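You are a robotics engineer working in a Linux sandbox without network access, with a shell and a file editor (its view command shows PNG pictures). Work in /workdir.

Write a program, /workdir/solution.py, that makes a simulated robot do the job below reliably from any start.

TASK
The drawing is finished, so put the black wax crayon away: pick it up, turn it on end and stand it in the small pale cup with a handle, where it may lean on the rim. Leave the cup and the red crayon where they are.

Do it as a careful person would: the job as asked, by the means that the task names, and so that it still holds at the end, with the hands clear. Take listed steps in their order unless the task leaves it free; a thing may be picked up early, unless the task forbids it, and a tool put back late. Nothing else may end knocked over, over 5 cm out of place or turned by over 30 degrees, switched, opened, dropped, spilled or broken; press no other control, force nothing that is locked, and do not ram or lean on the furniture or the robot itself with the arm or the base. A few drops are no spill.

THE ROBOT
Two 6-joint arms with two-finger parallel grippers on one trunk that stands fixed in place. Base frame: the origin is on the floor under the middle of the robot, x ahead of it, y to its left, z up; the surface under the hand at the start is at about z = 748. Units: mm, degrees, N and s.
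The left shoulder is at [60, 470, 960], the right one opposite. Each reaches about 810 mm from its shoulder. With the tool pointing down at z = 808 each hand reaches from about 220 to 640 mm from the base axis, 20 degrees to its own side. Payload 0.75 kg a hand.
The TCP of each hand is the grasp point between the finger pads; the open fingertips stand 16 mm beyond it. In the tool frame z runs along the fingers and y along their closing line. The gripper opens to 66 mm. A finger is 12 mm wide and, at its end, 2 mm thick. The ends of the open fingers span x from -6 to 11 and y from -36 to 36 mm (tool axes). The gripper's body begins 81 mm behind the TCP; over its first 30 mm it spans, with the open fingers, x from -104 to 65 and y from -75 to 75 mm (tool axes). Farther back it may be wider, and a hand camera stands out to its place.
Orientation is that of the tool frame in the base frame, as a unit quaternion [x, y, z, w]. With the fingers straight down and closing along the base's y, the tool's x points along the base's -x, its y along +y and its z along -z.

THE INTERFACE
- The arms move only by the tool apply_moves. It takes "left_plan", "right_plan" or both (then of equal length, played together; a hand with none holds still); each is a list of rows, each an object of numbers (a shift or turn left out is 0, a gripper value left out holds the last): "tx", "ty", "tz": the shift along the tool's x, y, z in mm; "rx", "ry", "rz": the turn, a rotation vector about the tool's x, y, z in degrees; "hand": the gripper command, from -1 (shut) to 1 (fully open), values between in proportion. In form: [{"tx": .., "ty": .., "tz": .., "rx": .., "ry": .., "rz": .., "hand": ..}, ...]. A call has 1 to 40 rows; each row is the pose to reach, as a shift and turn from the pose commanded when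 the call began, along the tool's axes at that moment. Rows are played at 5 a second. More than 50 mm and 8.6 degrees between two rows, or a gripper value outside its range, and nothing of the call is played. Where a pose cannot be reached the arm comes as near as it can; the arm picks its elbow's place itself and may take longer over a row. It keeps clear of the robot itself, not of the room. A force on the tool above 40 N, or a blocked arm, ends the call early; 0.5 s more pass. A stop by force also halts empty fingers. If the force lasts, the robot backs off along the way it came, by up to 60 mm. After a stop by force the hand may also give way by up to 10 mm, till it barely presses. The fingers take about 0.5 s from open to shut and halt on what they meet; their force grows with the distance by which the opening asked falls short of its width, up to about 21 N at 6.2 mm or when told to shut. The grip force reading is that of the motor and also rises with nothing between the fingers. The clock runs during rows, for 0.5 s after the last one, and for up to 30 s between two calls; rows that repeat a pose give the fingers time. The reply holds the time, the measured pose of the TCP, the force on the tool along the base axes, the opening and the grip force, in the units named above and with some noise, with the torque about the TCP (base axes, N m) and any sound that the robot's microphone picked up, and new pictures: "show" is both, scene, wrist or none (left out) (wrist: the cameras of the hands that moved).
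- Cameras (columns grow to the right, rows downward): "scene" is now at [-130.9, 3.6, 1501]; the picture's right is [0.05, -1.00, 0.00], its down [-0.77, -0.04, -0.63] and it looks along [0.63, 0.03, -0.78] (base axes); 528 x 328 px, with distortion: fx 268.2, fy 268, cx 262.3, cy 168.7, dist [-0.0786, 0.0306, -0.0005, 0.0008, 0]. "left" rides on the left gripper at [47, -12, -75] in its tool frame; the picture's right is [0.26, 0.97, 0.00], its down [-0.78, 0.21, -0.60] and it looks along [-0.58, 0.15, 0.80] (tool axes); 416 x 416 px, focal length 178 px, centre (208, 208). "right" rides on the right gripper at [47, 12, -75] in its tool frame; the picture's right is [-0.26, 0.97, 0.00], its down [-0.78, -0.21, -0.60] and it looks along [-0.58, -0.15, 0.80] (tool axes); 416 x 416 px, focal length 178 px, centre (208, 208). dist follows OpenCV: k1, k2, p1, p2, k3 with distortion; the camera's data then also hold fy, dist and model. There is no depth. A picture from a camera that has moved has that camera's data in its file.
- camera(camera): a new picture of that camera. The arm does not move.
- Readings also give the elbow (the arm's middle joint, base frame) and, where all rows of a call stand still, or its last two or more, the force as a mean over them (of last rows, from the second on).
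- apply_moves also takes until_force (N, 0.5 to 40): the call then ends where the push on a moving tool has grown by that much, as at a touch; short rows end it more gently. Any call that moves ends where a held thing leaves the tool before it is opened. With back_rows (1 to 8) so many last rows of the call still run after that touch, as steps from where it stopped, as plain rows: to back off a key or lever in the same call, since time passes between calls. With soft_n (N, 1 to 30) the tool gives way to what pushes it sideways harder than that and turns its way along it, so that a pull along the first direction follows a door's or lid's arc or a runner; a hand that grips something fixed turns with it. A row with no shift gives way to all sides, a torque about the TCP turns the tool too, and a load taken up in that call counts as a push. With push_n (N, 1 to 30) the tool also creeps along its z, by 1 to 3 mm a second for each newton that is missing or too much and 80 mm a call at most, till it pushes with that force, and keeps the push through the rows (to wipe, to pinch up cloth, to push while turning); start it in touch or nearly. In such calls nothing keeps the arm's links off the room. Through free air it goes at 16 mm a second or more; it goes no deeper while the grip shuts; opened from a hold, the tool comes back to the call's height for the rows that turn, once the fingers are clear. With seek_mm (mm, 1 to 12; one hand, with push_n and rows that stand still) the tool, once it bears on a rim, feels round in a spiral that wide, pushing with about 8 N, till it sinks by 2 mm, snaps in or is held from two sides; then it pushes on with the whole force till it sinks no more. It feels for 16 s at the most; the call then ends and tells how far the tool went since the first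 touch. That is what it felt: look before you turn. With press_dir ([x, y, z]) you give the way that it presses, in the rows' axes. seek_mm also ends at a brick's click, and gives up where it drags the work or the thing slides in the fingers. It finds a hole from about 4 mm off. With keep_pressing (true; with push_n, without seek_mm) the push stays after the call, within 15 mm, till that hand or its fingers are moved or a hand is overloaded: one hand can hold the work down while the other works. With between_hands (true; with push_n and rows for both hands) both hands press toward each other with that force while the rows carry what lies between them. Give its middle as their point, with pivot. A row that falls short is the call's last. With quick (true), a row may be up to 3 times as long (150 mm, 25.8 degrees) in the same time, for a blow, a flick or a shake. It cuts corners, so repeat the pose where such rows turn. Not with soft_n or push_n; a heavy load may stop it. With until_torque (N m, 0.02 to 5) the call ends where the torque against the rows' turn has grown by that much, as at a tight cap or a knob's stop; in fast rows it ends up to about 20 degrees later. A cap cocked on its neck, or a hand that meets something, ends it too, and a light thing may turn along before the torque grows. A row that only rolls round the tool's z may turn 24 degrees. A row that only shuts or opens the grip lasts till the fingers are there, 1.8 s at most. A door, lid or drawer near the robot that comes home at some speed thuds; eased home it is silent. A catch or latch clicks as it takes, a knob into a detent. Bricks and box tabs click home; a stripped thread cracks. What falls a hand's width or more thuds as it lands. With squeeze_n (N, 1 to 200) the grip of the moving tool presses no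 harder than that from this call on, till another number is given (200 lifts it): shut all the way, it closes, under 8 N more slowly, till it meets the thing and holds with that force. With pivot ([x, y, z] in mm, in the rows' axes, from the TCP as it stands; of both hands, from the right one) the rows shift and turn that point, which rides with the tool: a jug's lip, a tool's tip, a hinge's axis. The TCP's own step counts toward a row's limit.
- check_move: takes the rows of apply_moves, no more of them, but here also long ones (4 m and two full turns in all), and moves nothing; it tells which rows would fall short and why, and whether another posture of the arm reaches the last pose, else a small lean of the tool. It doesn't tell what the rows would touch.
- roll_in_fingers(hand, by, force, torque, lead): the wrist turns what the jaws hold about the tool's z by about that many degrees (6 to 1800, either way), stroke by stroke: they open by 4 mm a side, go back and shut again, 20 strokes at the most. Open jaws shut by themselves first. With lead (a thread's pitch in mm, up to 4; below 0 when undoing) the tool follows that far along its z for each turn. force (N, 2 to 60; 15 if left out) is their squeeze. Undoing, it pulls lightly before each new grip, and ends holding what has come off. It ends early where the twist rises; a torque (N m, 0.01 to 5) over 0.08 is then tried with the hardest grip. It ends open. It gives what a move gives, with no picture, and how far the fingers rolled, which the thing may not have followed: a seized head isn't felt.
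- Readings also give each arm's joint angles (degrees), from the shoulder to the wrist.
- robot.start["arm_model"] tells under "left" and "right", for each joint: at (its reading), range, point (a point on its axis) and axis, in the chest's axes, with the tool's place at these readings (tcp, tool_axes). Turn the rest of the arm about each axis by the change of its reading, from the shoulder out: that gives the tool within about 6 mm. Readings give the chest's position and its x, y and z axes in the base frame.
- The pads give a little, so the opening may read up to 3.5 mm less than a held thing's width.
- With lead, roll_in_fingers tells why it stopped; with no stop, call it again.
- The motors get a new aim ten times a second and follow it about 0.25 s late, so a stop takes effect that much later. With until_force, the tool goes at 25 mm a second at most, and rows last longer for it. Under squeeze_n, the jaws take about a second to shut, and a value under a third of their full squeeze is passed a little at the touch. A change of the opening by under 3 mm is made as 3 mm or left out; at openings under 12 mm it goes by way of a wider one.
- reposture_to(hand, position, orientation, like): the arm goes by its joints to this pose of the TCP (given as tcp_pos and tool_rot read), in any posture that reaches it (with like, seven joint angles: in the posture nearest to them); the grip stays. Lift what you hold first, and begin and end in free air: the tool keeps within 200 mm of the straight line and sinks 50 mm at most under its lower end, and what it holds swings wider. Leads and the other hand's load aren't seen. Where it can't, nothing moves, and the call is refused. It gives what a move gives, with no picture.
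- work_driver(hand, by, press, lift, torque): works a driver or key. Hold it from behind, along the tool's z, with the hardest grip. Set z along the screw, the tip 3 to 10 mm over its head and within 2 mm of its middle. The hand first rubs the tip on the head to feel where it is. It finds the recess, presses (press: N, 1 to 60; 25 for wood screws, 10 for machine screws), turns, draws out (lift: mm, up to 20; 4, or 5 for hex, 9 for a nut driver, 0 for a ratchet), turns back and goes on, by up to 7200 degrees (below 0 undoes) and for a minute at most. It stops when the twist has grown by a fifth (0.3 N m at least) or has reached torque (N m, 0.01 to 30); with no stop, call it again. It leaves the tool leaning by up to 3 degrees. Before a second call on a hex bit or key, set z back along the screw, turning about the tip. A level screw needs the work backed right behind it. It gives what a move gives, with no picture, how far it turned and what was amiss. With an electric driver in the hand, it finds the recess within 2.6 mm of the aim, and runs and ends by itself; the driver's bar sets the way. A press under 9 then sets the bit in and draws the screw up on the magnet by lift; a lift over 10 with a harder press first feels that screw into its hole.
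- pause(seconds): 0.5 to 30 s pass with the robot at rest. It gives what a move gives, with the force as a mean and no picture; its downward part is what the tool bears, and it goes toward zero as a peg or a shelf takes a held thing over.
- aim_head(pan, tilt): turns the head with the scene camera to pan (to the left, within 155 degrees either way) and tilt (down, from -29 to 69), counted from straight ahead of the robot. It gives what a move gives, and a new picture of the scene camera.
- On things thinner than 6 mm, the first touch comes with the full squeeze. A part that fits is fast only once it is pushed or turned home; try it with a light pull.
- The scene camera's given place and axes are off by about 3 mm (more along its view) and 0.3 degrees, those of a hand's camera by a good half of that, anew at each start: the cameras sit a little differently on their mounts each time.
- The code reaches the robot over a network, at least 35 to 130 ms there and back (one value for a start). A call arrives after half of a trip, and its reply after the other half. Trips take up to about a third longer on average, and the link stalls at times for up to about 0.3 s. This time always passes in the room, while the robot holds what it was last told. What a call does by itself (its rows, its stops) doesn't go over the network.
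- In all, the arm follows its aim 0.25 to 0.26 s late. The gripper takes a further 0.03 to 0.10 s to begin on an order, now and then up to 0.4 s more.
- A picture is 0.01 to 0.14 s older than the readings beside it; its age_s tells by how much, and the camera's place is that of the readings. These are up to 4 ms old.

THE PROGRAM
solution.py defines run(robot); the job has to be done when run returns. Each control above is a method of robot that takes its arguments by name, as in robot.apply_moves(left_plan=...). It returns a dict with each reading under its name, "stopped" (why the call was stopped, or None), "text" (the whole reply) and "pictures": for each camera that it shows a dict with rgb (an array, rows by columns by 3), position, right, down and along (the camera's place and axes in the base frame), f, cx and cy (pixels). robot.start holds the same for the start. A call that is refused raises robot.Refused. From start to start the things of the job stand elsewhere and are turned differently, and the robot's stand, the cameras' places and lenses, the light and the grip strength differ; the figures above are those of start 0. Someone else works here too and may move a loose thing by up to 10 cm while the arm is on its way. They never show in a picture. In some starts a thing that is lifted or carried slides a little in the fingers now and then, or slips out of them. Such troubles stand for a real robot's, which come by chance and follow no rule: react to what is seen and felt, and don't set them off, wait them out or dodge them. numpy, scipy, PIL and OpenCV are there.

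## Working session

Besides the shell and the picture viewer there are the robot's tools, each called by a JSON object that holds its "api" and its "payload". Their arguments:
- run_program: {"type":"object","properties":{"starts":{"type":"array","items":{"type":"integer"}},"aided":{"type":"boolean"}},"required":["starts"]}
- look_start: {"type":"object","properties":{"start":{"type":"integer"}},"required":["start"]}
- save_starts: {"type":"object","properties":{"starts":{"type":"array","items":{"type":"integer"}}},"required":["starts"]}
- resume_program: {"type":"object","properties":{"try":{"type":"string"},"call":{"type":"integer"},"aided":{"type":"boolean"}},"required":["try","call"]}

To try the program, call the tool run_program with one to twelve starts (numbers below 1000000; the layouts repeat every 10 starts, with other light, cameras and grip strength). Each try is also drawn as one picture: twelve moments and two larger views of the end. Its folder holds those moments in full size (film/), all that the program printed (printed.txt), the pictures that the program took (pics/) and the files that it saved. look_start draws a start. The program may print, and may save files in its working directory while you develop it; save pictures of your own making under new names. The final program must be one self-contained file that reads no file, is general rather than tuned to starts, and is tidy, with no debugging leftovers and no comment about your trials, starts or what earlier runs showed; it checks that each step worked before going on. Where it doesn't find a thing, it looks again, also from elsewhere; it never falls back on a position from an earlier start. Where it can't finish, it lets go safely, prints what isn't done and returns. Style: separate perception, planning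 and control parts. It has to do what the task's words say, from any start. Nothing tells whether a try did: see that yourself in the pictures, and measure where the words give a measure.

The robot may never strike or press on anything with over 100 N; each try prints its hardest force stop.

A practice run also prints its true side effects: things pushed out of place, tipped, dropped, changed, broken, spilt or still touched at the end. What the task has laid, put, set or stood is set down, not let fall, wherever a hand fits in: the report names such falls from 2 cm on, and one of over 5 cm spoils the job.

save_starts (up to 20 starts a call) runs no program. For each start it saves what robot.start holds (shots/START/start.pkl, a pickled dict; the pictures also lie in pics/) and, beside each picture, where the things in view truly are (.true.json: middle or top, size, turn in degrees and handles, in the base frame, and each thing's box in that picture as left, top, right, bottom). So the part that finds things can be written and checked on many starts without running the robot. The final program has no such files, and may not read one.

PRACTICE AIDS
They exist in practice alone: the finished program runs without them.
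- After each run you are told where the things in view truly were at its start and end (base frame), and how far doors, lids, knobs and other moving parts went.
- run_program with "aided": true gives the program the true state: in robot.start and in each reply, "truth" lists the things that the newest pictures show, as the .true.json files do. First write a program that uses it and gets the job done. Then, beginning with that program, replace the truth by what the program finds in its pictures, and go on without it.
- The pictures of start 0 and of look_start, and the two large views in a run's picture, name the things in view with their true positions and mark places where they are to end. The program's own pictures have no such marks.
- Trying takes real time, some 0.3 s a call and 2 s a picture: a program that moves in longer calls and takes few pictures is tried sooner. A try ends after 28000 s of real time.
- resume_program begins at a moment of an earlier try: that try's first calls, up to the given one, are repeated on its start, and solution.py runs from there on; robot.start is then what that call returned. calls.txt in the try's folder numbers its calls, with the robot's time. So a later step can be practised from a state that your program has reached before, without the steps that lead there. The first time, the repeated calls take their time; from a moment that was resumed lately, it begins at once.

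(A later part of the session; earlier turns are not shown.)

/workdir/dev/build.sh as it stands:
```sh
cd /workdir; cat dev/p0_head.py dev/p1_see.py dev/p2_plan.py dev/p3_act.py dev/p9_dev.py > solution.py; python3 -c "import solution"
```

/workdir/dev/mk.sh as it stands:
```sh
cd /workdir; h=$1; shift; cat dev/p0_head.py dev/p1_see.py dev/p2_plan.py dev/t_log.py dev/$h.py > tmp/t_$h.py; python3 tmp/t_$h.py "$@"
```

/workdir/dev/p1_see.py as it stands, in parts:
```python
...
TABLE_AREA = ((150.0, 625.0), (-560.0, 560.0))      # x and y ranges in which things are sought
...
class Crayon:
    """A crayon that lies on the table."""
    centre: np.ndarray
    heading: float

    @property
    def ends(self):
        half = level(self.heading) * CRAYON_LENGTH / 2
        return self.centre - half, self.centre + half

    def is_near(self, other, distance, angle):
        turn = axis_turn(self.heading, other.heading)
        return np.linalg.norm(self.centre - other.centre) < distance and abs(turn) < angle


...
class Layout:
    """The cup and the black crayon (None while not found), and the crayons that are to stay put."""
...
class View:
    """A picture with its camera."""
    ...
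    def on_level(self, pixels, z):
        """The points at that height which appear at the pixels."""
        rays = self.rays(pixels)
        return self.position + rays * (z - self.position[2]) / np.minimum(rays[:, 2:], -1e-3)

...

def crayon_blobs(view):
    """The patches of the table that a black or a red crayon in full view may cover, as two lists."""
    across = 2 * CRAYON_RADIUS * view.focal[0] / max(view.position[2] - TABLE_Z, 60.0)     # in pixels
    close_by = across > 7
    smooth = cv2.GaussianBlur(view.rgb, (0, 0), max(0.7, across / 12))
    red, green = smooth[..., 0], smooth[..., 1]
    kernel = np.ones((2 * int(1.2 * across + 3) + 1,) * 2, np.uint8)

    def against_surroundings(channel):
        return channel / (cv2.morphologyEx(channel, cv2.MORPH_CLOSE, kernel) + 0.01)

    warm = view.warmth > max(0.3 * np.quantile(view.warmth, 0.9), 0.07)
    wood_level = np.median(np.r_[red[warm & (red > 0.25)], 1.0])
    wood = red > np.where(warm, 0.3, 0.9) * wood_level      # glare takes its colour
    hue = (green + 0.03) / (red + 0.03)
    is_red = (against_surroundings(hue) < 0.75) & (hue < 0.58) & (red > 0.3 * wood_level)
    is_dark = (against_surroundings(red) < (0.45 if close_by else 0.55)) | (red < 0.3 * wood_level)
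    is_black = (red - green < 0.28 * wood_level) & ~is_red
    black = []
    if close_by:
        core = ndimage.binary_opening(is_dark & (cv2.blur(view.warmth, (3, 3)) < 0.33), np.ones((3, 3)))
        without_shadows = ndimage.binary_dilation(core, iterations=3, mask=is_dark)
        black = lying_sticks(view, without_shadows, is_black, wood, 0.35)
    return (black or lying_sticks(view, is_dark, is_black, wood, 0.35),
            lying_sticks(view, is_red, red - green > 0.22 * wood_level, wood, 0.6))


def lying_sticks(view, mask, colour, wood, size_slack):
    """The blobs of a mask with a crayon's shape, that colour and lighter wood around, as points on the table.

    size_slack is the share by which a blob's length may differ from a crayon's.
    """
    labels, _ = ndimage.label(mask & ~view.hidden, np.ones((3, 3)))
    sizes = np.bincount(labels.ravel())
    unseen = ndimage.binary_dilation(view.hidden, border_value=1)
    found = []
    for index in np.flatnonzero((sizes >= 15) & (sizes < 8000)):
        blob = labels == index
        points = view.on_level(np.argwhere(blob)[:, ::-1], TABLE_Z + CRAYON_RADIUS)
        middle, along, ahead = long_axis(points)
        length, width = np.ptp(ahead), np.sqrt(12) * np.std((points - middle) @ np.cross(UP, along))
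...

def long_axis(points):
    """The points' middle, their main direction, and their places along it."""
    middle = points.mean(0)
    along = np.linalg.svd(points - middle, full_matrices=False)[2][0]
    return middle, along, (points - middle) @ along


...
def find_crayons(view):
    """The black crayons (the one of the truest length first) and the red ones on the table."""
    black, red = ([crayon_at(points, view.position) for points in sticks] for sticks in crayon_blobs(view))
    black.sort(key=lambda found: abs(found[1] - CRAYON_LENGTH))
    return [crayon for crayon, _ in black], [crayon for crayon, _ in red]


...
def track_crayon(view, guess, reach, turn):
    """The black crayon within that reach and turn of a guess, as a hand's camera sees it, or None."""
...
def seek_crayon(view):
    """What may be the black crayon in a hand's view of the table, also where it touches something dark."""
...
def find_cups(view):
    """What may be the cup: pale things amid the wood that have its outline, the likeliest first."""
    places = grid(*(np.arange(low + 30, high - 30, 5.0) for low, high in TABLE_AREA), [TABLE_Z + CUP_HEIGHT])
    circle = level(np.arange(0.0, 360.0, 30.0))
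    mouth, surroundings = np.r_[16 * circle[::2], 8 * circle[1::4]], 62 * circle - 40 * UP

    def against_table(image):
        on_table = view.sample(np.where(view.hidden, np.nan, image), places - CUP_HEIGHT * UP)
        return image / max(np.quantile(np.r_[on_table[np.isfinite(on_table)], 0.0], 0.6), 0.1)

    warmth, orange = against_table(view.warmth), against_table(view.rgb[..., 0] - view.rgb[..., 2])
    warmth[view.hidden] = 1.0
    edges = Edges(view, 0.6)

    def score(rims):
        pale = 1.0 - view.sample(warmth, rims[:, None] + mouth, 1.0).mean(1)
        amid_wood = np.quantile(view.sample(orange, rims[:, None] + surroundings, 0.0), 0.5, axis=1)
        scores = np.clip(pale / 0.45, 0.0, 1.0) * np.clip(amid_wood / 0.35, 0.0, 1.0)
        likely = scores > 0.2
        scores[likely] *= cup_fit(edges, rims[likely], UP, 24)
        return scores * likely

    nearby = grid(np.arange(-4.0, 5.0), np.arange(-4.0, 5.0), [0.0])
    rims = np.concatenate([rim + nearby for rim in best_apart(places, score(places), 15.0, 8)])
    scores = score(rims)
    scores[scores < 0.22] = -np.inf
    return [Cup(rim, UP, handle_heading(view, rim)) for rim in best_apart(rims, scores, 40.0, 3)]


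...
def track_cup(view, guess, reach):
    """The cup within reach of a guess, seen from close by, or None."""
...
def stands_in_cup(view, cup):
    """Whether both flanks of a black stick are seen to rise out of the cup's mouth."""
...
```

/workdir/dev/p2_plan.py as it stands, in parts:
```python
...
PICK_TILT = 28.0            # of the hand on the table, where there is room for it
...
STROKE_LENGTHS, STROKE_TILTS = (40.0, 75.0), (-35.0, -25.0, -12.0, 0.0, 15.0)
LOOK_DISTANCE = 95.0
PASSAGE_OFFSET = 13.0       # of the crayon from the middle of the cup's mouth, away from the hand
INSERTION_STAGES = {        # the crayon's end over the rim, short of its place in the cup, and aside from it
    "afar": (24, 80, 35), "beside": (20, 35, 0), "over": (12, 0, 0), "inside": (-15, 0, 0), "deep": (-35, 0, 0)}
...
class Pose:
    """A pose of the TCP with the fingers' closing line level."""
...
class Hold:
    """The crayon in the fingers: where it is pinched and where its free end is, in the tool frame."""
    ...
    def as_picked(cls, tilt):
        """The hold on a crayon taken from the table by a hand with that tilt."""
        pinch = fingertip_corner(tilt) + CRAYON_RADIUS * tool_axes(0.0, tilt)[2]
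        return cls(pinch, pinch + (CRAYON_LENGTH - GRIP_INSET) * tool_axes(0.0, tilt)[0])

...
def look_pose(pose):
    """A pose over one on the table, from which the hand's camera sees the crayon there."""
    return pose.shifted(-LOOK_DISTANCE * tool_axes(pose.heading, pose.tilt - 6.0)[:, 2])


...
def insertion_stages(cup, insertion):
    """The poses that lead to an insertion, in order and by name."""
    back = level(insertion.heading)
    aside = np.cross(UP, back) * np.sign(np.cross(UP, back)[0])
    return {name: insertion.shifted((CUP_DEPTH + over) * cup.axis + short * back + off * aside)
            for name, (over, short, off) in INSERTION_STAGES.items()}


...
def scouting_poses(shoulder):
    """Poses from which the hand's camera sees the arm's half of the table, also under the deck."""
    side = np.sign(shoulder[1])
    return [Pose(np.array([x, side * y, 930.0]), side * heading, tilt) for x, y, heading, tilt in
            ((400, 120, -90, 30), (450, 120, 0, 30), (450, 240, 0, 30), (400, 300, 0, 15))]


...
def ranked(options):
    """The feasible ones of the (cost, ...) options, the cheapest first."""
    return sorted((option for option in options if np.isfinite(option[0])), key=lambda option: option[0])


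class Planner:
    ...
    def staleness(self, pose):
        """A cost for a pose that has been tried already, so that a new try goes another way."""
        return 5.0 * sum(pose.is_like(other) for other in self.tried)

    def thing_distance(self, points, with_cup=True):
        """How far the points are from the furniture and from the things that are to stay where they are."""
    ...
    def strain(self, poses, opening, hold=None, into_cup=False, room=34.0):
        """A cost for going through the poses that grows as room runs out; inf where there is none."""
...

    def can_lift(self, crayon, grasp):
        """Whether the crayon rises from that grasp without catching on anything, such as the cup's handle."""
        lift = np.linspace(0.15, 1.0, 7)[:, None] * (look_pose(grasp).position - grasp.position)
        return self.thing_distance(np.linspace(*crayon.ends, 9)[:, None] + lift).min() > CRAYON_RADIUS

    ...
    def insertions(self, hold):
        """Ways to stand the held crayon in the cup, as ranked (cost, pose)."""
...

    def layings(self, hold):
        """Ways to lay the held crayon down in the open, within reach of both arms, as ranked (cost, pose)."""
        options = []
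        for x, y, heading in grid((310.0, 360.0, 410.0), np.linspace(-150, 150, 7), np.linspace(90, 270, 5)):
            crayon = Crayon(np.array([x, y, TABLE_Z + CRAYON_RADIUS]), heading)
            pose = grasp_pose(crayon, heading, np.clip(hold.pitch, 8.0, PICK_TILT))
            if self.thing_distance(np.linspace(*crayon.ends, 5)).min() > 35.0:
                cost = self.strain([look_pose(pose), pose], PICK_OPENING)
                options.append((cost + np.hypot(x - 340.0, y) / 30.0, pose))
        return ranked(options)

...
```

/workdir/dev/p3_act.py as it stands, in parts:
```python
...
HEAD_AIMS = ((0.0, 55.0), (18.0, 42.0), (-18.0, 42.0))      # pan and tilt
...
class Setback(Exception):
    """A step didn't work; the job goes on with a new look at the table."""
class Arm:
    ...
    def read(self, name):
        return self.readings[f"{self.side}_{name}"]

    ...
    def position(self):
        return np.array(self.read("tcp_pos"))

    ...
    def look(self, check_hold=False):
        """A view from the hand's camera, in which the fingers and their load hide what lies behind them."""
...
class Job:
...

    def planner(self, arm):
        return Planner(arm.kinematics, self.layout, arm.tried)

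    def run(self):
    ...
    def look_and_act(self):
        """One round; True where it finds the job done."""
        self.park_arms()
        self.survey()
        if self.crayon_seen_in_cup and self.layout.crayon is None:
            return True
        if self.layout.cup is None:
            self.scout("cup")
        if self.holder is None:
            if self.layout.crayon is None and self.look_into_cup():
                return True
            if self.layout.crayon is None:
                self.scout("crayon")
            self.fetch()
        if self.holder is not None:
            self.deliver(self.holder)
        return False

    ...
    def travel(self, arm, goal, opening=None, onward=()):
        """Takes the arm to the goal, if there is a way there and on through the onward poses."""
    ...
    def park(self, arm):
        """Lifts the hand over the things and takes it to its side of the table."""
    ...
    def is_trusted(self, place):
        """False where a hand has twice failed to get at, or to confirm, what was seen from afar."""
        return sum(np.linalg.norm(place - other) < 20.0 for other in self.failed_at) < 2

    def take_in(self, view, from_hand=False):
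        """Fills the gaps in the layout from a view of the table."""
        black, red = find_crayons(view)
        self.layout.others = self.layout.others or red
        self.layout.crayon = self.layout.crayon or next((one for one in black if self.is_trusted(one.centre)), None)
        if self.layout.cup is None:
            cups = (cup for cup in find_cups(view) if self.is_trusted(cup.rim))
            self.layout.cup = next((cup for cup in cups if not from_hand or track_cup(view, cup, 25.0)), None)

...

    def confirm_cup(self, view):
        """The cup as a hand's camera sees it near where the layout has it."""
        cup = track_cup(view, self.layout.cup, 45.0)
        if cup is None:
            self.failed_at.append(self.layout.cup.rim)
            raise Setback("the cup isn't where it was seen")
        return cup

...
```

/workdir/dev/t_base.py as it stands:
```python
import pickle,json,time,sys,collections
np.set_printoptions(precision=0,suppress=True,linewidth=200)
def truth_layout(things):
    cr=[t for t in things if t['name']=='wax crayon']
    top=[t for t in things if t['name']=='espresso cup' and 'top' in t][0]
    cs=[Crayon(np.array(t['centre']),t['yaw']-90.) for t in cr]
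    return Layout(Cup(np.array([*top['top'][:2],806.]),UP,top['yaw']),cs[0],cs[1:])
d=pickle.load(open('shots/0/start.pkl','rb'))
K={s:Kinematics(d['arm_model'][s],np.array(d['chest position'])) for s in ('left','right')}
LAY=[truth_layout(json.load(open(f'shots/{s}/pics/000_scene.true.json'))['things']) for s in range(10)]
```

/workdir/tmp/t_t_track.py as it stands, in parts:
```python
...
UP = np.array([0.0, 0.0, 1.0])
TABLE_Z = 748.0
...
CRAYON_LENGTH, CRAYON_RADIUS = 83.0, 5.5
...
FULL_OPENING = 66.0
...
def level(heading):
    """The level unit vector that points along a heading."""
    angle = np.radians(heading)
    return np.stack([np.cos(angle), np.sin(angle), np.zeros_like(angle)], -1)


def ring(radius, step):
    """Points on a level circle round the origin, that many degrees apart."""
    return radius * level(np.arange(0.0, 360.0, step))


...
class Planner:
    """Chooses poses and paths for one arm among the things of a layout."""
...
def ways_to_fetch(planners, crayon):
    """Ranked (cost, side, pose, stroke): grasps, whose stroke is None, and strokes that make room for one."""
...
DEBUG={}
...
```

```bash
cd /workdir; cat > dev/t_deck.py <<'E'
exec(open('dev/t_base.py').read())
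for L,y in ((5,120),(6,-49))[int(sys.argv[1]):int(sys.argv[1])+1]:
    lay=LAY[L]; P={s:Planner(K[s],lay) for s in K}; print('layout',L,'   headings 0..165 by 15')
    for x in (160,170,180,190,200,215,230):
        row=[]
        for h in range(0,180,15):
            o=ways_to_fetch(P,Crayon(np.array([x,y,753.5]),float(h)))
            row.append('   -    ' if not o else '%s%s%3d%+3d'%('G' if o[0][3] is None else 'D' if o[0][3].pinched else 'R',o[0][1][0],o[0][0],o[0][2].tilt))
        print(x,' '.join(row),flush=True)
E
sh dev/mk.sh t_deck 0 > tmp/o1.txt & sleep 1; sh dev/mk.sh t_deck 1; wait; cat tmp/o1.txt
```

```text
layout 6    headings 0..165 by 15
160 Dr 32-35    -        -        -        -        -        -        -        -        -        -        -    
170 Dr 22-35 Dr 31-25    -        -        -        -        -        -        -        -        -     Dr 30-25
180 Dr 13-35 Dr 21-25 Dl 26-35    -        -        -        -        -        -        -     Dr 26-35 Dr 18-35
190 Dr 12-25 Dr 17-25 Dl 21-35 Dl 39-35 Rr 44-35 Rr 44-35 Rr 46-35 Rr 43-35 Rr 47-35 Dr 31-35 Dr 19-35 Dr 12-35
200 Dr 12-25 Dr 16-25 Dl 18-35 Gl 12+28 Rr 32-35 Rr 30-25 Rr 28-35 Rr 30-25 Rr 33-25 Gr 12+28 Dr 13-35 Dr 12-25
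215 Gr  0+28 Gr  0+28 Gl  0+28 Gl  4+28 Gl 13+28 Rr 17-35 Rr 13-25 Rr 16-25 Gr 13+28 Gr  4+28 Gr  0+28 Gr  0+28
230 Gr  0+28 Gr  1+22 Gl  1+22 Gl  1+28 Gl  7+28 Rr 12-25 Rr 13-25 Rr 12-25 Gr  7+28 Gr  0+28 Gr  0+28 Gr  0+28
layout 5    headings 0..165 by 15
160 Dl 92-25    -        -        -        -        -        -        -        -        -        -        -    
170 Dl 49 +0 Dl 38-25    -        -        -        -        -        -        -        -        -     Dl 90-25
180 Dl 49 +0 Dl 27-25 Dl 28-35    -        -        -        -        -        -        -     Dl 39-35 Dl 48-25
190 Dl 32-12 Dl 27-25 Dl 24-25 Dl 31-35 Rl100-35 Rl 95-35 Rl 92-25 Rl 95-35 Rl100-35    -     Dl 36-25 Dl 48-12
200 Dl 43-12 Dl 32-25 Dl 24-25 Gl 12+28 Rl 39-12 Rl 40-12 Rl 40-12 Rl 38-12 Rl 44-35 Gl 12+28 Dl 38-12 Dl 40-12
215 Dl 48+15 Gl 11+22 Gl  6+22 Gl  6+28 Gl 13+28 Rl 29-12 Rl 31-25 Rl 26-25 Gl 13+28 Gl 10+22 Gl 27+15 Gl 27+15
230 Gl 15 +8 Gl 14+15 Gl  7+15 Gl  3+28 Gl  7+28 Rl 24-12 Rl 31-12 Rl 27-12 Gl 10+22 Gl 11+22 Gl 25 +8 Gl 21 +8
```

```bash
cd /workdir; sh dev/mk.sh t_false > tmp/false_before.txt 2>&1; python3 - <<'E'
s=open('dev/p1_see.py').read()
a=s.index('def crayon_blobs('); b=s.index('def long_axis(')
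s=s[:a]+'''def crayon_blobs(view):
    """The patches of the table that a black or a red crayon may cover in the head's view, as two lists."""
    across = 2 * CRAYON_RADIUS * view.focal[0] / (view.position[2] - TABLE_Z)       # in pixels
    smooth = cv2.GaussianBlur(view.rgb, (0, 0), 0.7)
    red, green = smooth[..., 0], smooth[..., 1]
    kernel = np.ones((2 * int(1.2 * across + 3) + 1,) * 2, np.uint8)

    def against_surroundings(channel):
        return channel / (cv2.morphologyEx(channel, cv2.MORPH_CLOSE, kernel) + 0.01)

    warm = view.warmth > max(0.3 * np.quantile(view.warmth, 0.9), 0.07)
    wood_level = np.median(np.r_[red[warm & (red > 0.25)], 1.0])
    wood = red > np.where(warm, 0.3, 0.9) * wood_level      # glare takes its colour
    hue = (green + 0.03) / (red + 0.03)
    is_red = (against_surroundings(hue) < 0.75) & (hue < 0.58) & (red > 0.3 * wood_level)
    is_dark = (against_surroundings(red) < 0.55) | (red < 0.3 * wood_level)
    return (lying_sticks(view, is_dark, (red - green < 0.28 * wood_level) & ~is_red, wood, 0.35),
            lying_sticks(view, is_red, red - green > 0.22 * wood_level, wood, 0.6))


def lying_sticks(view, mask, colour, wood, size_slack):
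    """The blobs of a mask with a crayon's shape, that colour and lighter wood around, as points on the table.

    size_slack is the share by which a blob's length may differ from a crayon's.
    """
    labels, _ = ndimage.label(mask, np.ones((3, 3)))
    sizes = np.bincount(labels.ravel())
    found = []
    for index in np.flatnonzero((sizes >= 15) & (sizes < 1000)):
        blob = labels == index
        points = view.on_level(np.argwhere(blob)[:, ::-1], TABLE_Z + CRAYON_RADIUS)
        middle, along, ahead = long_axis(points)
        length, width = np.ptp(ahead), np.sqrt(12) * np.std((points - middle) @ np.cross(UP, along))
        inside = all(low < value < high for value, (low, high) in zip(middle, TABLE_AREA))
        if not (inside and abs(length / CRAYON_LENGTH - 1) < size_slack and 4.0 < width < 0.3 * length):
            continue
        around = ndimage.binary_dilation(blob, iterations=5) & ~ndimage.binary_dilation(blob, iterations=2)
        lighter_wood = wood & (view.rgb[..., 1] > 1.5 * np.median(view.rgb[blob, 1]))
        if colour[blob].mean() > 0.5 and lighter_wood[around].mean() > 0.6:
            found.append(points)
    return found


'''+s[b:]
s=s.replace('"""The black crayons (the one of the truest length first) and the red ones on the table."""','"""The black crayons (the one of the truest length first) and the red ones in the head\'s view."""')
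import re
s=re.sub(r"    DEBUG\[.*\n","",s)
s=s.replace('''    circle = level(np.arange(0.0, 360.0, 30.0))
    mouth, surroundings = np.r_[16 * circle[::2], 8 * circle[1::4]], 62 * circle - 40 * UP
''','''    circle = ring(1.0, 30.0)
    mouth, surroundings = np.r_[16 * circle[::2], 8 * circle[1::4]], 62 * circle - 40 * UP
''')
open('dev/p1_see.py','w').write(s)

s=open('dev/p2_plan.py').read()
s=s.replace('''LOOK_DISTANCE = 95.0
''','''LOOK_DISTANCE = 95.0
HAND_CAMERA = np.array([47.0, 0.0, -75.0])      # in the tool frame
''')
s=s.replace('''    def can_lift(self''','''    def closer_looks(self, crayon):
        """Poses from which the hand's camera sees a lying crayon from near by, as ranked (cost, pose)."""
        options = []
        for heading in np.arange(0.0, 360.0, 30.0):
            pose = look_pose(Pose(crayon.centre - 40.0 * level(heading), heading, PICK_TILT))
            sight_lines = np.linspace(pose.position + pose.axes @ HAND_CAMERA, np.linspace(*crayon.ends, 5), 30)
            blocked = (self.thing_distance(sight_lines).min(0) < 5.0).sum()
            options.append((self.strain([pose], FULL_OPENING) + 3.0 * blocked + self.staleness(pose), pose))
        return ranked(options)

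    def can_lift(self''')
open('dev/p2_plan.py','w').write(s)

s=open('dev/p3_act.py').read()
s=s.replace('''            self.scout("cup")
        if self.holder is None:
            if self.layout.crayon is None and self.look_into_cup():
                return True
            if self.layout.crayon is None:
                self.scout("crayon")
''','''            self.layout.cup = self.scout("cup", self.spot_cup)
        if self.holder is None:
            if self.layout.crayon is None and self.crayon_was_carried and self.look_into_cup():
                return True
            if self.layout.crayon is None:
                self.layout.crayon = self.look_closer(self.scout("crayon", self.spot_crayon))
''')
s=s.replace('''    def planner(self, arm):
        return Planner(arm.kinematics, self.layout, arm.tried)
''','''    @property
    def crayon_was_carried(self):
        return any(arm.hold_as_picked for arm in self.arms.values())

    def planner(self, arm):
        return Planner(arm.kinematics, self.layout, arm.tried)
''')
a=s.index('    def take_in('); b=s.index('    def confirm_cup(')
s=s[:a]+'''    def first_trusted(self, crayons):
        return next((crayon for crayon in crayons if self.is_trusted(crayon.centre)), None)

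    def survey(self):
        """Finds the things anew with the head's camera, turning it while one of them is missing."""
        cup, crayon, others = None, None, []
        for pan, tilt in HEAD_AIMS:
            view = View(self.robot.aim_head(pan=pan, tilt=tilt)["pictures"]["scene"])
            black, red = find_crayons(view)
            cup = cup or next((one for one in find_cups(view) if self.is_trusted(one.rim)), None)
            crayon, others = crayon or self.first_trusted(black), others or red
            if cup and (crayon or self.holder or self.crayon_seen_in_cup):
                break
        self.layout = Layout(cup, crayon, others or self.layout.others)

    def spot_cup(self, view):
        return next((cup for cup in find_cups(view) if self.is_trusted(cup.rim) and track_cup(view, cup, 25.0)), None)

    def spot_crayon(self, view):
        return self.first_trusted(seek_crayon(view))

    def scout(self, name, spot):
        """Looks over the table with the free hands until a thing is spotted in one of their views."""
        for arm in self.arms.values():
            poses = scouting_poses(arm.kinematics.shoulder) if arm.hold is None else ()
            views = (arm.look() for pose in poses if self.travel(arm, pose, FULL_OPENING))
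            found = next(filter(None, map(spot, views)), None)
            self.park(arm)
            if found:
                return found
        self.failed_at.clear()
        raise Setback(f"the {name} wasn't found")

    def look_from(self, options):
        """A hand's view from the best pose that can be reached among the (cost, arm, pose) options."""
        for _, arm, pose in ranked(options):
            arm.tried.append(pose)
            if self.travel(arm, pose, FULL_OPENING):
                view = arm.look()
                self.park(arm)
                return view
        raise Setback("no hand can get near enough for a look")

    def look_closer(self, guess):
        """The crayon as seen from near by; a hand's sighting from afar is too rough to plan by."""
        view = self.look_from((cost, arm, pose) for arm in self.arms.values()
                              for cost, pose in self.planner(arm).closer_looks(guess))
        crayon = track_crayon(view, guess, 54.0, 15.0)
        if crayon is None:
            self.failed_at.append(guess.centre)
            raise Setback("the crayon isn't where it was seen")
        return replace(crayon, centre=np.r_[crayon.centre[:2], TABLE_Z + CRAYON_RADIUS])

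    def look_into_cup(self):
        """Whether the crayon is seen to stand in the cup."""
        view = self.look_from((cost, arm, pose) for arm in self.arms.values()
                              for cost, pose in self.planner(arm).looks_into_cup())
        self.crayon_seen_in_cup = stands_in_cup(view, self.confirm_cup(view))
        return self.crayon_seen_in_cup

'''+s[b:]
open('dev/p3_act.py','w').write(s)
E
sh dev/mk.sh t_false > tmp/false_after.txt 2>&1; diff tmp/false_before.txt tmp/false_after.txt; tail -3 tmp/false_after.txt; grep -c false tmp/false_after.txt; grep miss tmp/false_after.txt | awk '{print $2,$3,$4}' | sed 's/:[0-9]*//' | sort | uniq -c
```

```text
0a1,2
> /workdir/tmp/t_t_false.py:963: RuntimeWarning: All-NaN slice encountered
>   out.append((np.nanmedian(view.sample(orange,p))/ref,np.nanmedian(view.sample(view.warmth,p))/refw))
3a6,7
> false 019/752:7 [204.3 434.4 753.5] 78 [nan nan]
> false 019/772:6 [ 204.8 -173.1  753.5] -79 [nan nan]
6a11,12
> false 021/45:38 [ 207.1 -156.5  753.5] -80 [nan nan]
> false 021/45:39 [207.3 159.2 753.5] 80 [nan nan]
49a56,57
> false 024/126:35 [ 205.7 -212.9  753.5] -79 [nan nan]
> false 024/126:36 [200.7 198.3 753.5] 79 [nan nan]
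85a94
> false 024/134:45 [209.1 358.1 753.5] 79 [nan nan]
miss 026/131:2 [290.0, 34.0, 754.0]
miss 026/131:3 [290.0, 34.0, 754.0]
546 265 [12.1 12.6 16.1 70.8 71.8 71.8 71.8 72.4 72.5 72.5] [24.3 25.2 37.8 53.3 54.1 54.3 54.4 54.5 54.5 54.6]
9
      1 011/13 [228.0, -122.0,
      1 013/44 [321.0, -20.0,
      3 021/44 [322.0, -15.0,
      2 021/59 [295.0, 47.0,
     39 024/123 [219.0, -94.0,
      2 024/124 [332.0, -21.0,
      3 024/128 [400.0, 245.0,
      3 024/131 [220.0, -57.0,
     30 024/131 [290.0, 34.0,
      3 025/123 [219.0, -94.0,
      3 026/131 [290.0, 34.0,
```

```bash
cd /workdir; python3 - <<'E'
s=open('dev/p1_see.py').read()
s=s.replace('''    sizes = np.bincount(labels.ravel())
    found = []''','''    sizes = np.bincount(labels.ravel())
    sizes[np.r_[labels[0], labels[-1], labels[:, 0], labels[:, -1]]] = 0       # cut off by the picture's edge
    found = []''')
open('dev/p1_see.py','w').write(s)
s=open('dev/p2_plan.py').read()
s=s.replace('''    def layings(self''','''    def looks_into_cup(self):
        """Poses from which the hand's camera sees the cup's mouth at a slant, as ranked (cost, pose)."""
        looks = ((cost, insertion_stages(self.layout.cup, pose)["afar"])
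                 for cost, pose in self.insertions(Hold.as_picked(PICK_TILT)))
        return ranked((cost + self.staleness(pose), pose) for cost, pose in looks)

    def layings(self''')
open('dev/p2_plan.py','w').write(s)
E
sh dev/mk.sh t_false > tmp/false_after.txt 2>&1; diff tmp/false_before.txt tmp/false_after.txt; sh dev/mk.sh t_red | tail -5; sh dev/build.sh
```

```text
519 0 0
```

{"api": "resume_program", "payload": {"try": "028_start205", "call": 15, "aided": true}}

```text
start 205: the program ran to its end; ended at 186 s after 110 calls; force stops 0; side effects: none; picture: runs/029_start205/film.png
truly, at the start (base frame, mm): wax crayon middle [270.0, 131.0, 753.0], turned 34.0 degrees; espresso cup top [376.0, 91.0, 755.0], turned 24.0 degrees; espresso cup middle [392.0, 98.0, 777.0], turned 24.0 degrees; wax crayon middle [340.0, -92.0, 753.0], turned -170.0 degrees
truly, at the end (base frame, mm): wax crayon middle [375.0, 78.0, 793.0], turned -164.0 degrees; espresso cup top [376.0, 91.0, 755.0], turned 24.0 degrees; espresso cup middle [392.0, 98.0, 777.0], turned 24.0 degrees; wax crayon middle [340.0, -92.0, 753.0], turned -170.0 degrees
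The black crayon stands in the cup.
```

```bash
cd /workdir; grep -v "check_move\|touch_down" runs/029_start205/trace.txt | cut -c1-215 | head -70
```

```text
1 aim_head survey None 20.7 ([198.0, 104.0, 754.0], -88.0, 133) ([376.0, 91.0, 755.0], 24.0, None)
2 aim_head survey None 22.6 ([198.0, 104.0, 754.0], -88.0, 133) ([376.0, 91.0, 755.0], 24.0, None)
3 aim_head survey None 24.2 ([198.0, 104.0, 754.0], -88.0, 133) ([376.0, 91.0, 755.0], 24.0, None)
5 apply_moves travel<scout left 28.4 17 [402.5 124.5 938.5] F [-11.6   9.3  -0.8] o 66.0
6 camera look<scout left None ([198.0, 104.0, 754.0], -88.0, 133) ([376.0, 91.0, 755.0], 24.0, None)
8 apply_moves travel<park<scout left 33.4 17 [ 323.8  430.7 1005.3] F [12.8 -3.4  5. ] o 66.0
10 apply_moves travel<look_from<look_closer left 37.2 15 [267.7  94.7 847.5] F [-10.6  14.2   1.7] o 66.0
11 camera look<look_from<look_closer left None ([198.0, 104.0, 754.0], -88.0, 133) ([376.0, 91.0, 755.0], 24.0, None)
13 apply_moves travel<park<look_from<look_closer left 41.0 15 [ 322.8  431.  1004.5] F [ 7.6 -2.1 -1.9] o 66.0
15 apply_moves travel<fetch left 46.6 16 [279.2 259.6 929.4] F [-7.5  8.2 -1.8] o 66.0
16 apply_moves travel<fetch left 50.2 15 [244.8 102.4 860.6] F [-7.8 13.9  0.4] o 66.0
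17 camera look<come_down<fetch left None cr [190.3  95.5 753.5] 184 ([198.0, 104.0, 754.0], -88.0, 133) ([376.0, 91.0, 755.0], 24.0, None)
18 apply_moves reach<come_down<fetch left 51.9 4 [213.   97.9 815.1] F [ 2.7 -4.2  6.9] o 39.9
19 camera look<come_down<fetch left None cr [190.1  98.6 753.5] 184 ([198.0, 104.0, 754.0], -88.0, 133) ([376.0, 91.0, 755.0], 24.0, None)
20 apply_moves reach<come_down<fetch left 53.1 2 [210.3 101.  788.7] F [ 1.6 -3.2  5.7] o 39.9
21 camera look<come_down<fetch left None cr [193.3 100.9 750.2] 183 ([198.0, 104.0, 754.0], -88.0, 133) ([376.0, 91.0, 755.0], 24.0, None)
22 apply_moves reach<come_down<fetch left 54.2 2 [213.3 102.4 777.8] F [ 1.6 -4.1  6.2] o 39.9
28 apply_moves grip<move_into_open<fetch left 61.7 4 [214.2 102.8 770. ] F [-0.8  0.9  7. ] o 9.3
29 apply_moves move_into_open<fetch left 62.7 2 [218.3 105.2 769.9] F [-8.2 11.9  4.6] o 9.3
30 apply_moves move_into_open<fetch left 63.7 2 [229.5 104.  770.8] F [-7.9 12.4  3.7] o 9.3
31 apply_moves move_into_open<fetch left 64.6 2 [237.7 104.7 771.7] F [-7.2 11.3  3.3] o 9.9
32 apply_moves move_into_open<fetch left 65.6 2 [245.8 104.6 772.8] F [-7.5 12.   3.8] o 9.3
33 apply_moves move_into_open<fetch left 66.5 2 [253.8 106.1 771.4] F [-8.7 12.4  3.5] o 9.3
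34 apply_moves let_go<move_into_open<fetch left 68.3 5 [254.7 106.3 771.4] F [-8.6 11.1  3. ] o 40.5
35 apply_moves move_into_open<fetch left 69.5 3 [249.1 109.7 787.7] F [ 3.4 -4.8 -8.6] o 40.5
36 apply_moves park left 70.8 4 [246.5 109.8 848.6] F [-0.8  2.1 -8.8] o 40.5
38 apply_moves travel<park left 74.8 16 [288.3 276.6 936.7] F [ 9.6 -9.5 -1.3] o 40.5
39 apply_moves travel<park left 78.4 15 [ 321.1  432.8 1002.3] F [-2.1 -0.8 -9.3] o 40.5
40 aim_head survey None 79.7 ([237.0, 108.0, 754.0], -88.0, 141)
41 aim_head survey None 81.4 ([237.0, 108.0, 754.0], -88.0, 141)
42 aim_head survey None 83.0 ([237.0, 108.0, 754.0], -88.0, 141) ([376.0, 91.0, 755.0], 24.0, None)
44 apply_moves travel<look_from<look_into_cup left 87.9 19 [415.2 166.6 909.8] F [-13.3   3.9   2.5] o 66.0
45 camera look<look_from<look_into_cup left None ([237.0, 108.0, 754.0], -88.0, 141) ([376.0, 91.0, 755.0], 24.0, None)
47 apply_moves travel<park<look_from<look_into_cup left 92.5 19 [ 320.7  433.3 1002.7] F [-3.  -0.3 -9.5] o 66.0
49 apply_moves travel<scout left 97.5 17 [402.5 125.2 938.8] F [-11.6  10.   -0.8] o 66.0
50 camera look<scout left None ([237.0, 108.0, 754.0], -88.0, 141) ([376.0, 91.0, 755.0], 24.0, None)
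52 apply_moves travel<scout left 102.7 19 [423.7 121.7 938.9] F [-13.7  12.8  -2.4] o 66.0
53 apply_moves travel<scout left 107.1 19 [431.8 121.8 939.2] F [-12.8  11.2  -2.7] o 66.0
54 apply_moves travel<scout left 111.2 18 [454.9 122.7 923.9] F [ 13.9 -15.1  -1. ] o 66.0
55 camera look<scout left None ([237.0, 108.0, 754.0], -88.0, 141) ([376.0, 91.0, 755.0], 24.0, None)
57 apply_moves travel<park<scout left 116.0 16 [387.8 279.3 967. ] F [ 12.8 -10.4   0.2] o 66.0
58 apply_moves travel<park<scout left 119.8 16 [ 323.4  432.  1006. ] F [12.7 -2.9  4.4] o 66.0
60 apply_moves travel<look_from<look_closer left 123.6 15 [305.5 106.3 847.3] F [-11.4  14.1   1.3] o 66.0
61 camera look<look_from<look_closer left None ([237.0, 108.0, 754.0], -88.0, 141) ([376.0, 91.0, 755.0], 24.0, None)
63 apply_moves travel<park<look_from<look_closer left 127.4 15 [ 325.5  431.3 1006. ] F [12.  -2.9  2.5] o 66.0
65 apply_moves travel<fetch left 132.6 14 [262.4 104.5 864.5] F [-8.1 14.6  1.2] o 66.0
66 camera look<come_down<fetch left None cr [230.   98.9 753.5] 183 ([237.0, 108.0, 754.0], -88.0, 141) ([376.0, 91.0, 755.0], 24.0, None)
67 apply_moves reach<come_down<fetch left 134.1 3 [256.6 100.1 818. ] F [ 2.6 -4.   5.9] o 39.9
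68 camera look<come_down<fetch left None cr [229.3 102.2 754.9] 184 ([237.0, 108.0, 754.0], -88.0, 141) ([376.0, 91.0, 755.0], 24.0, None)
69 apply_moves reach<come_down<fetch left 135.2 2 [253.4 105.1 796.2] F [-0.3  2.1  4.1] o 39.9
70 camera look<come_down<fetch left None cr [230.3 103.2 758.9] 184 ([237.0, 108.0, 754.0], -88.0, 141) ([376.0, 91.0, 755.0], 24.0, None)
71 apply_moves reach<come_down<fetch left 136.3 2 [252.9 106.  782.9] F [-1.6  1.6  4.7] o 39.9
80 apply_moves grip<pick_up<fetch left 147.0 4 [253.6 104.9 768.4] F [ 2.9 -3.9  5.1] o 9.6
81 apply_moves pick_up<fetch left 148.6 5 [258.8 110.6 863.2] F [-1.9  1.9 -9.4] o 9.3
82 camera look<pick_up<fetch left None ([243.0, 110.0, 849.0], -88.0, 160) ([376.0, 91.0, 755.0], 24.0, None)
84 apply_moves travel<deliver left 152.6 15 [405.3 162.  902.6] F [-14.2  12.5  -1.6] o 9.3
85 apply_moves travel<deliver left 156.3 15 [419.3 163.9 907.7] F [ 1.  -2.1  5.2] o 9.3
86 camera look<steer_into_cup<deliver left None ([410.0, 155.0, 880.0], -168.0, 108) ([376.0, 91.0, 755.0], 24.0, None)
87 apply_moves reach<go_to<settle_at<steer_into_cup<deliver left 158.4 3 [387.  127.  896.2] F [ 7.  -0.2  1. ] o 9.3
88 camera look<settle_at<steer_into_cup<deliver left None cup [386.8  89.8 816.5] ([376.0, 119.0, 868.0], -168.0, 108) ([376.0, 91.0, 755.0], 24.0, None)
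89 apply_moves reach<go_to<steer_into_cup<deliver left 160.3 3 [383.8  96.  893.6] F [-10.    8.4   4.6] o 9.3
90 apply_moves reach<go_to<settle_at<steer_into_cup<deliver left 161.3 2 [388.7  92.8 864.5] F [-10.2   6.7   5.2] o 9.3
91 camera look<settle_at<steer_into_cup<deliver left None cup [386.1  95.5 817. ] ([378.0, 85.0, 837.0], -168.0, 109) ([376.0, 91.0, 755.0], 24.0, None)
92 apply_moves reach<go_to<settle_at<steer_into_cup<deliver left 162.8 2 [385.8  90.1 843.9] F [-9.3  5.8  5.7] o 9.3
93 camera look<settle_at<steer_into_cup<deliver left None cup [385.3  93.9 813.8] ([374.0, 82.0, 816.0], -168.0, 109) ([376.0, 91.0, 755.0], 24.0, None)
103 apply_moves let_go<stand_in_cup<deliver left 175.7 5 [387.4  87.9 822.3] F [-7.3  5.1  5.8] o 22.5
104 apply_moves reach<stand_in_cup<deliver left 176.7 2 [386.5  88.5 834.3] F [ 10.4  -5.8 -11. ] o 22.5
105 apply_moves reach<stand_in_cup<deliver left 177.7 2 [387.2  86.9 847.5] F [ 10.3  -5.8 -10.2] o 22.5
106 apply_moves reach<stand_in_cup<deliver left 178.8 3 [386.5 127.5 871. ] F [10.2 -6.8 -9.5] o 22.5
107 camera look<stand_in_cup<deliver left None cup [386.   94.5 813.7] ([375.0, 78.0, 793.0], -164.0, 113) ([376.0, 91.0, 755.0], 24.0, None)
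```

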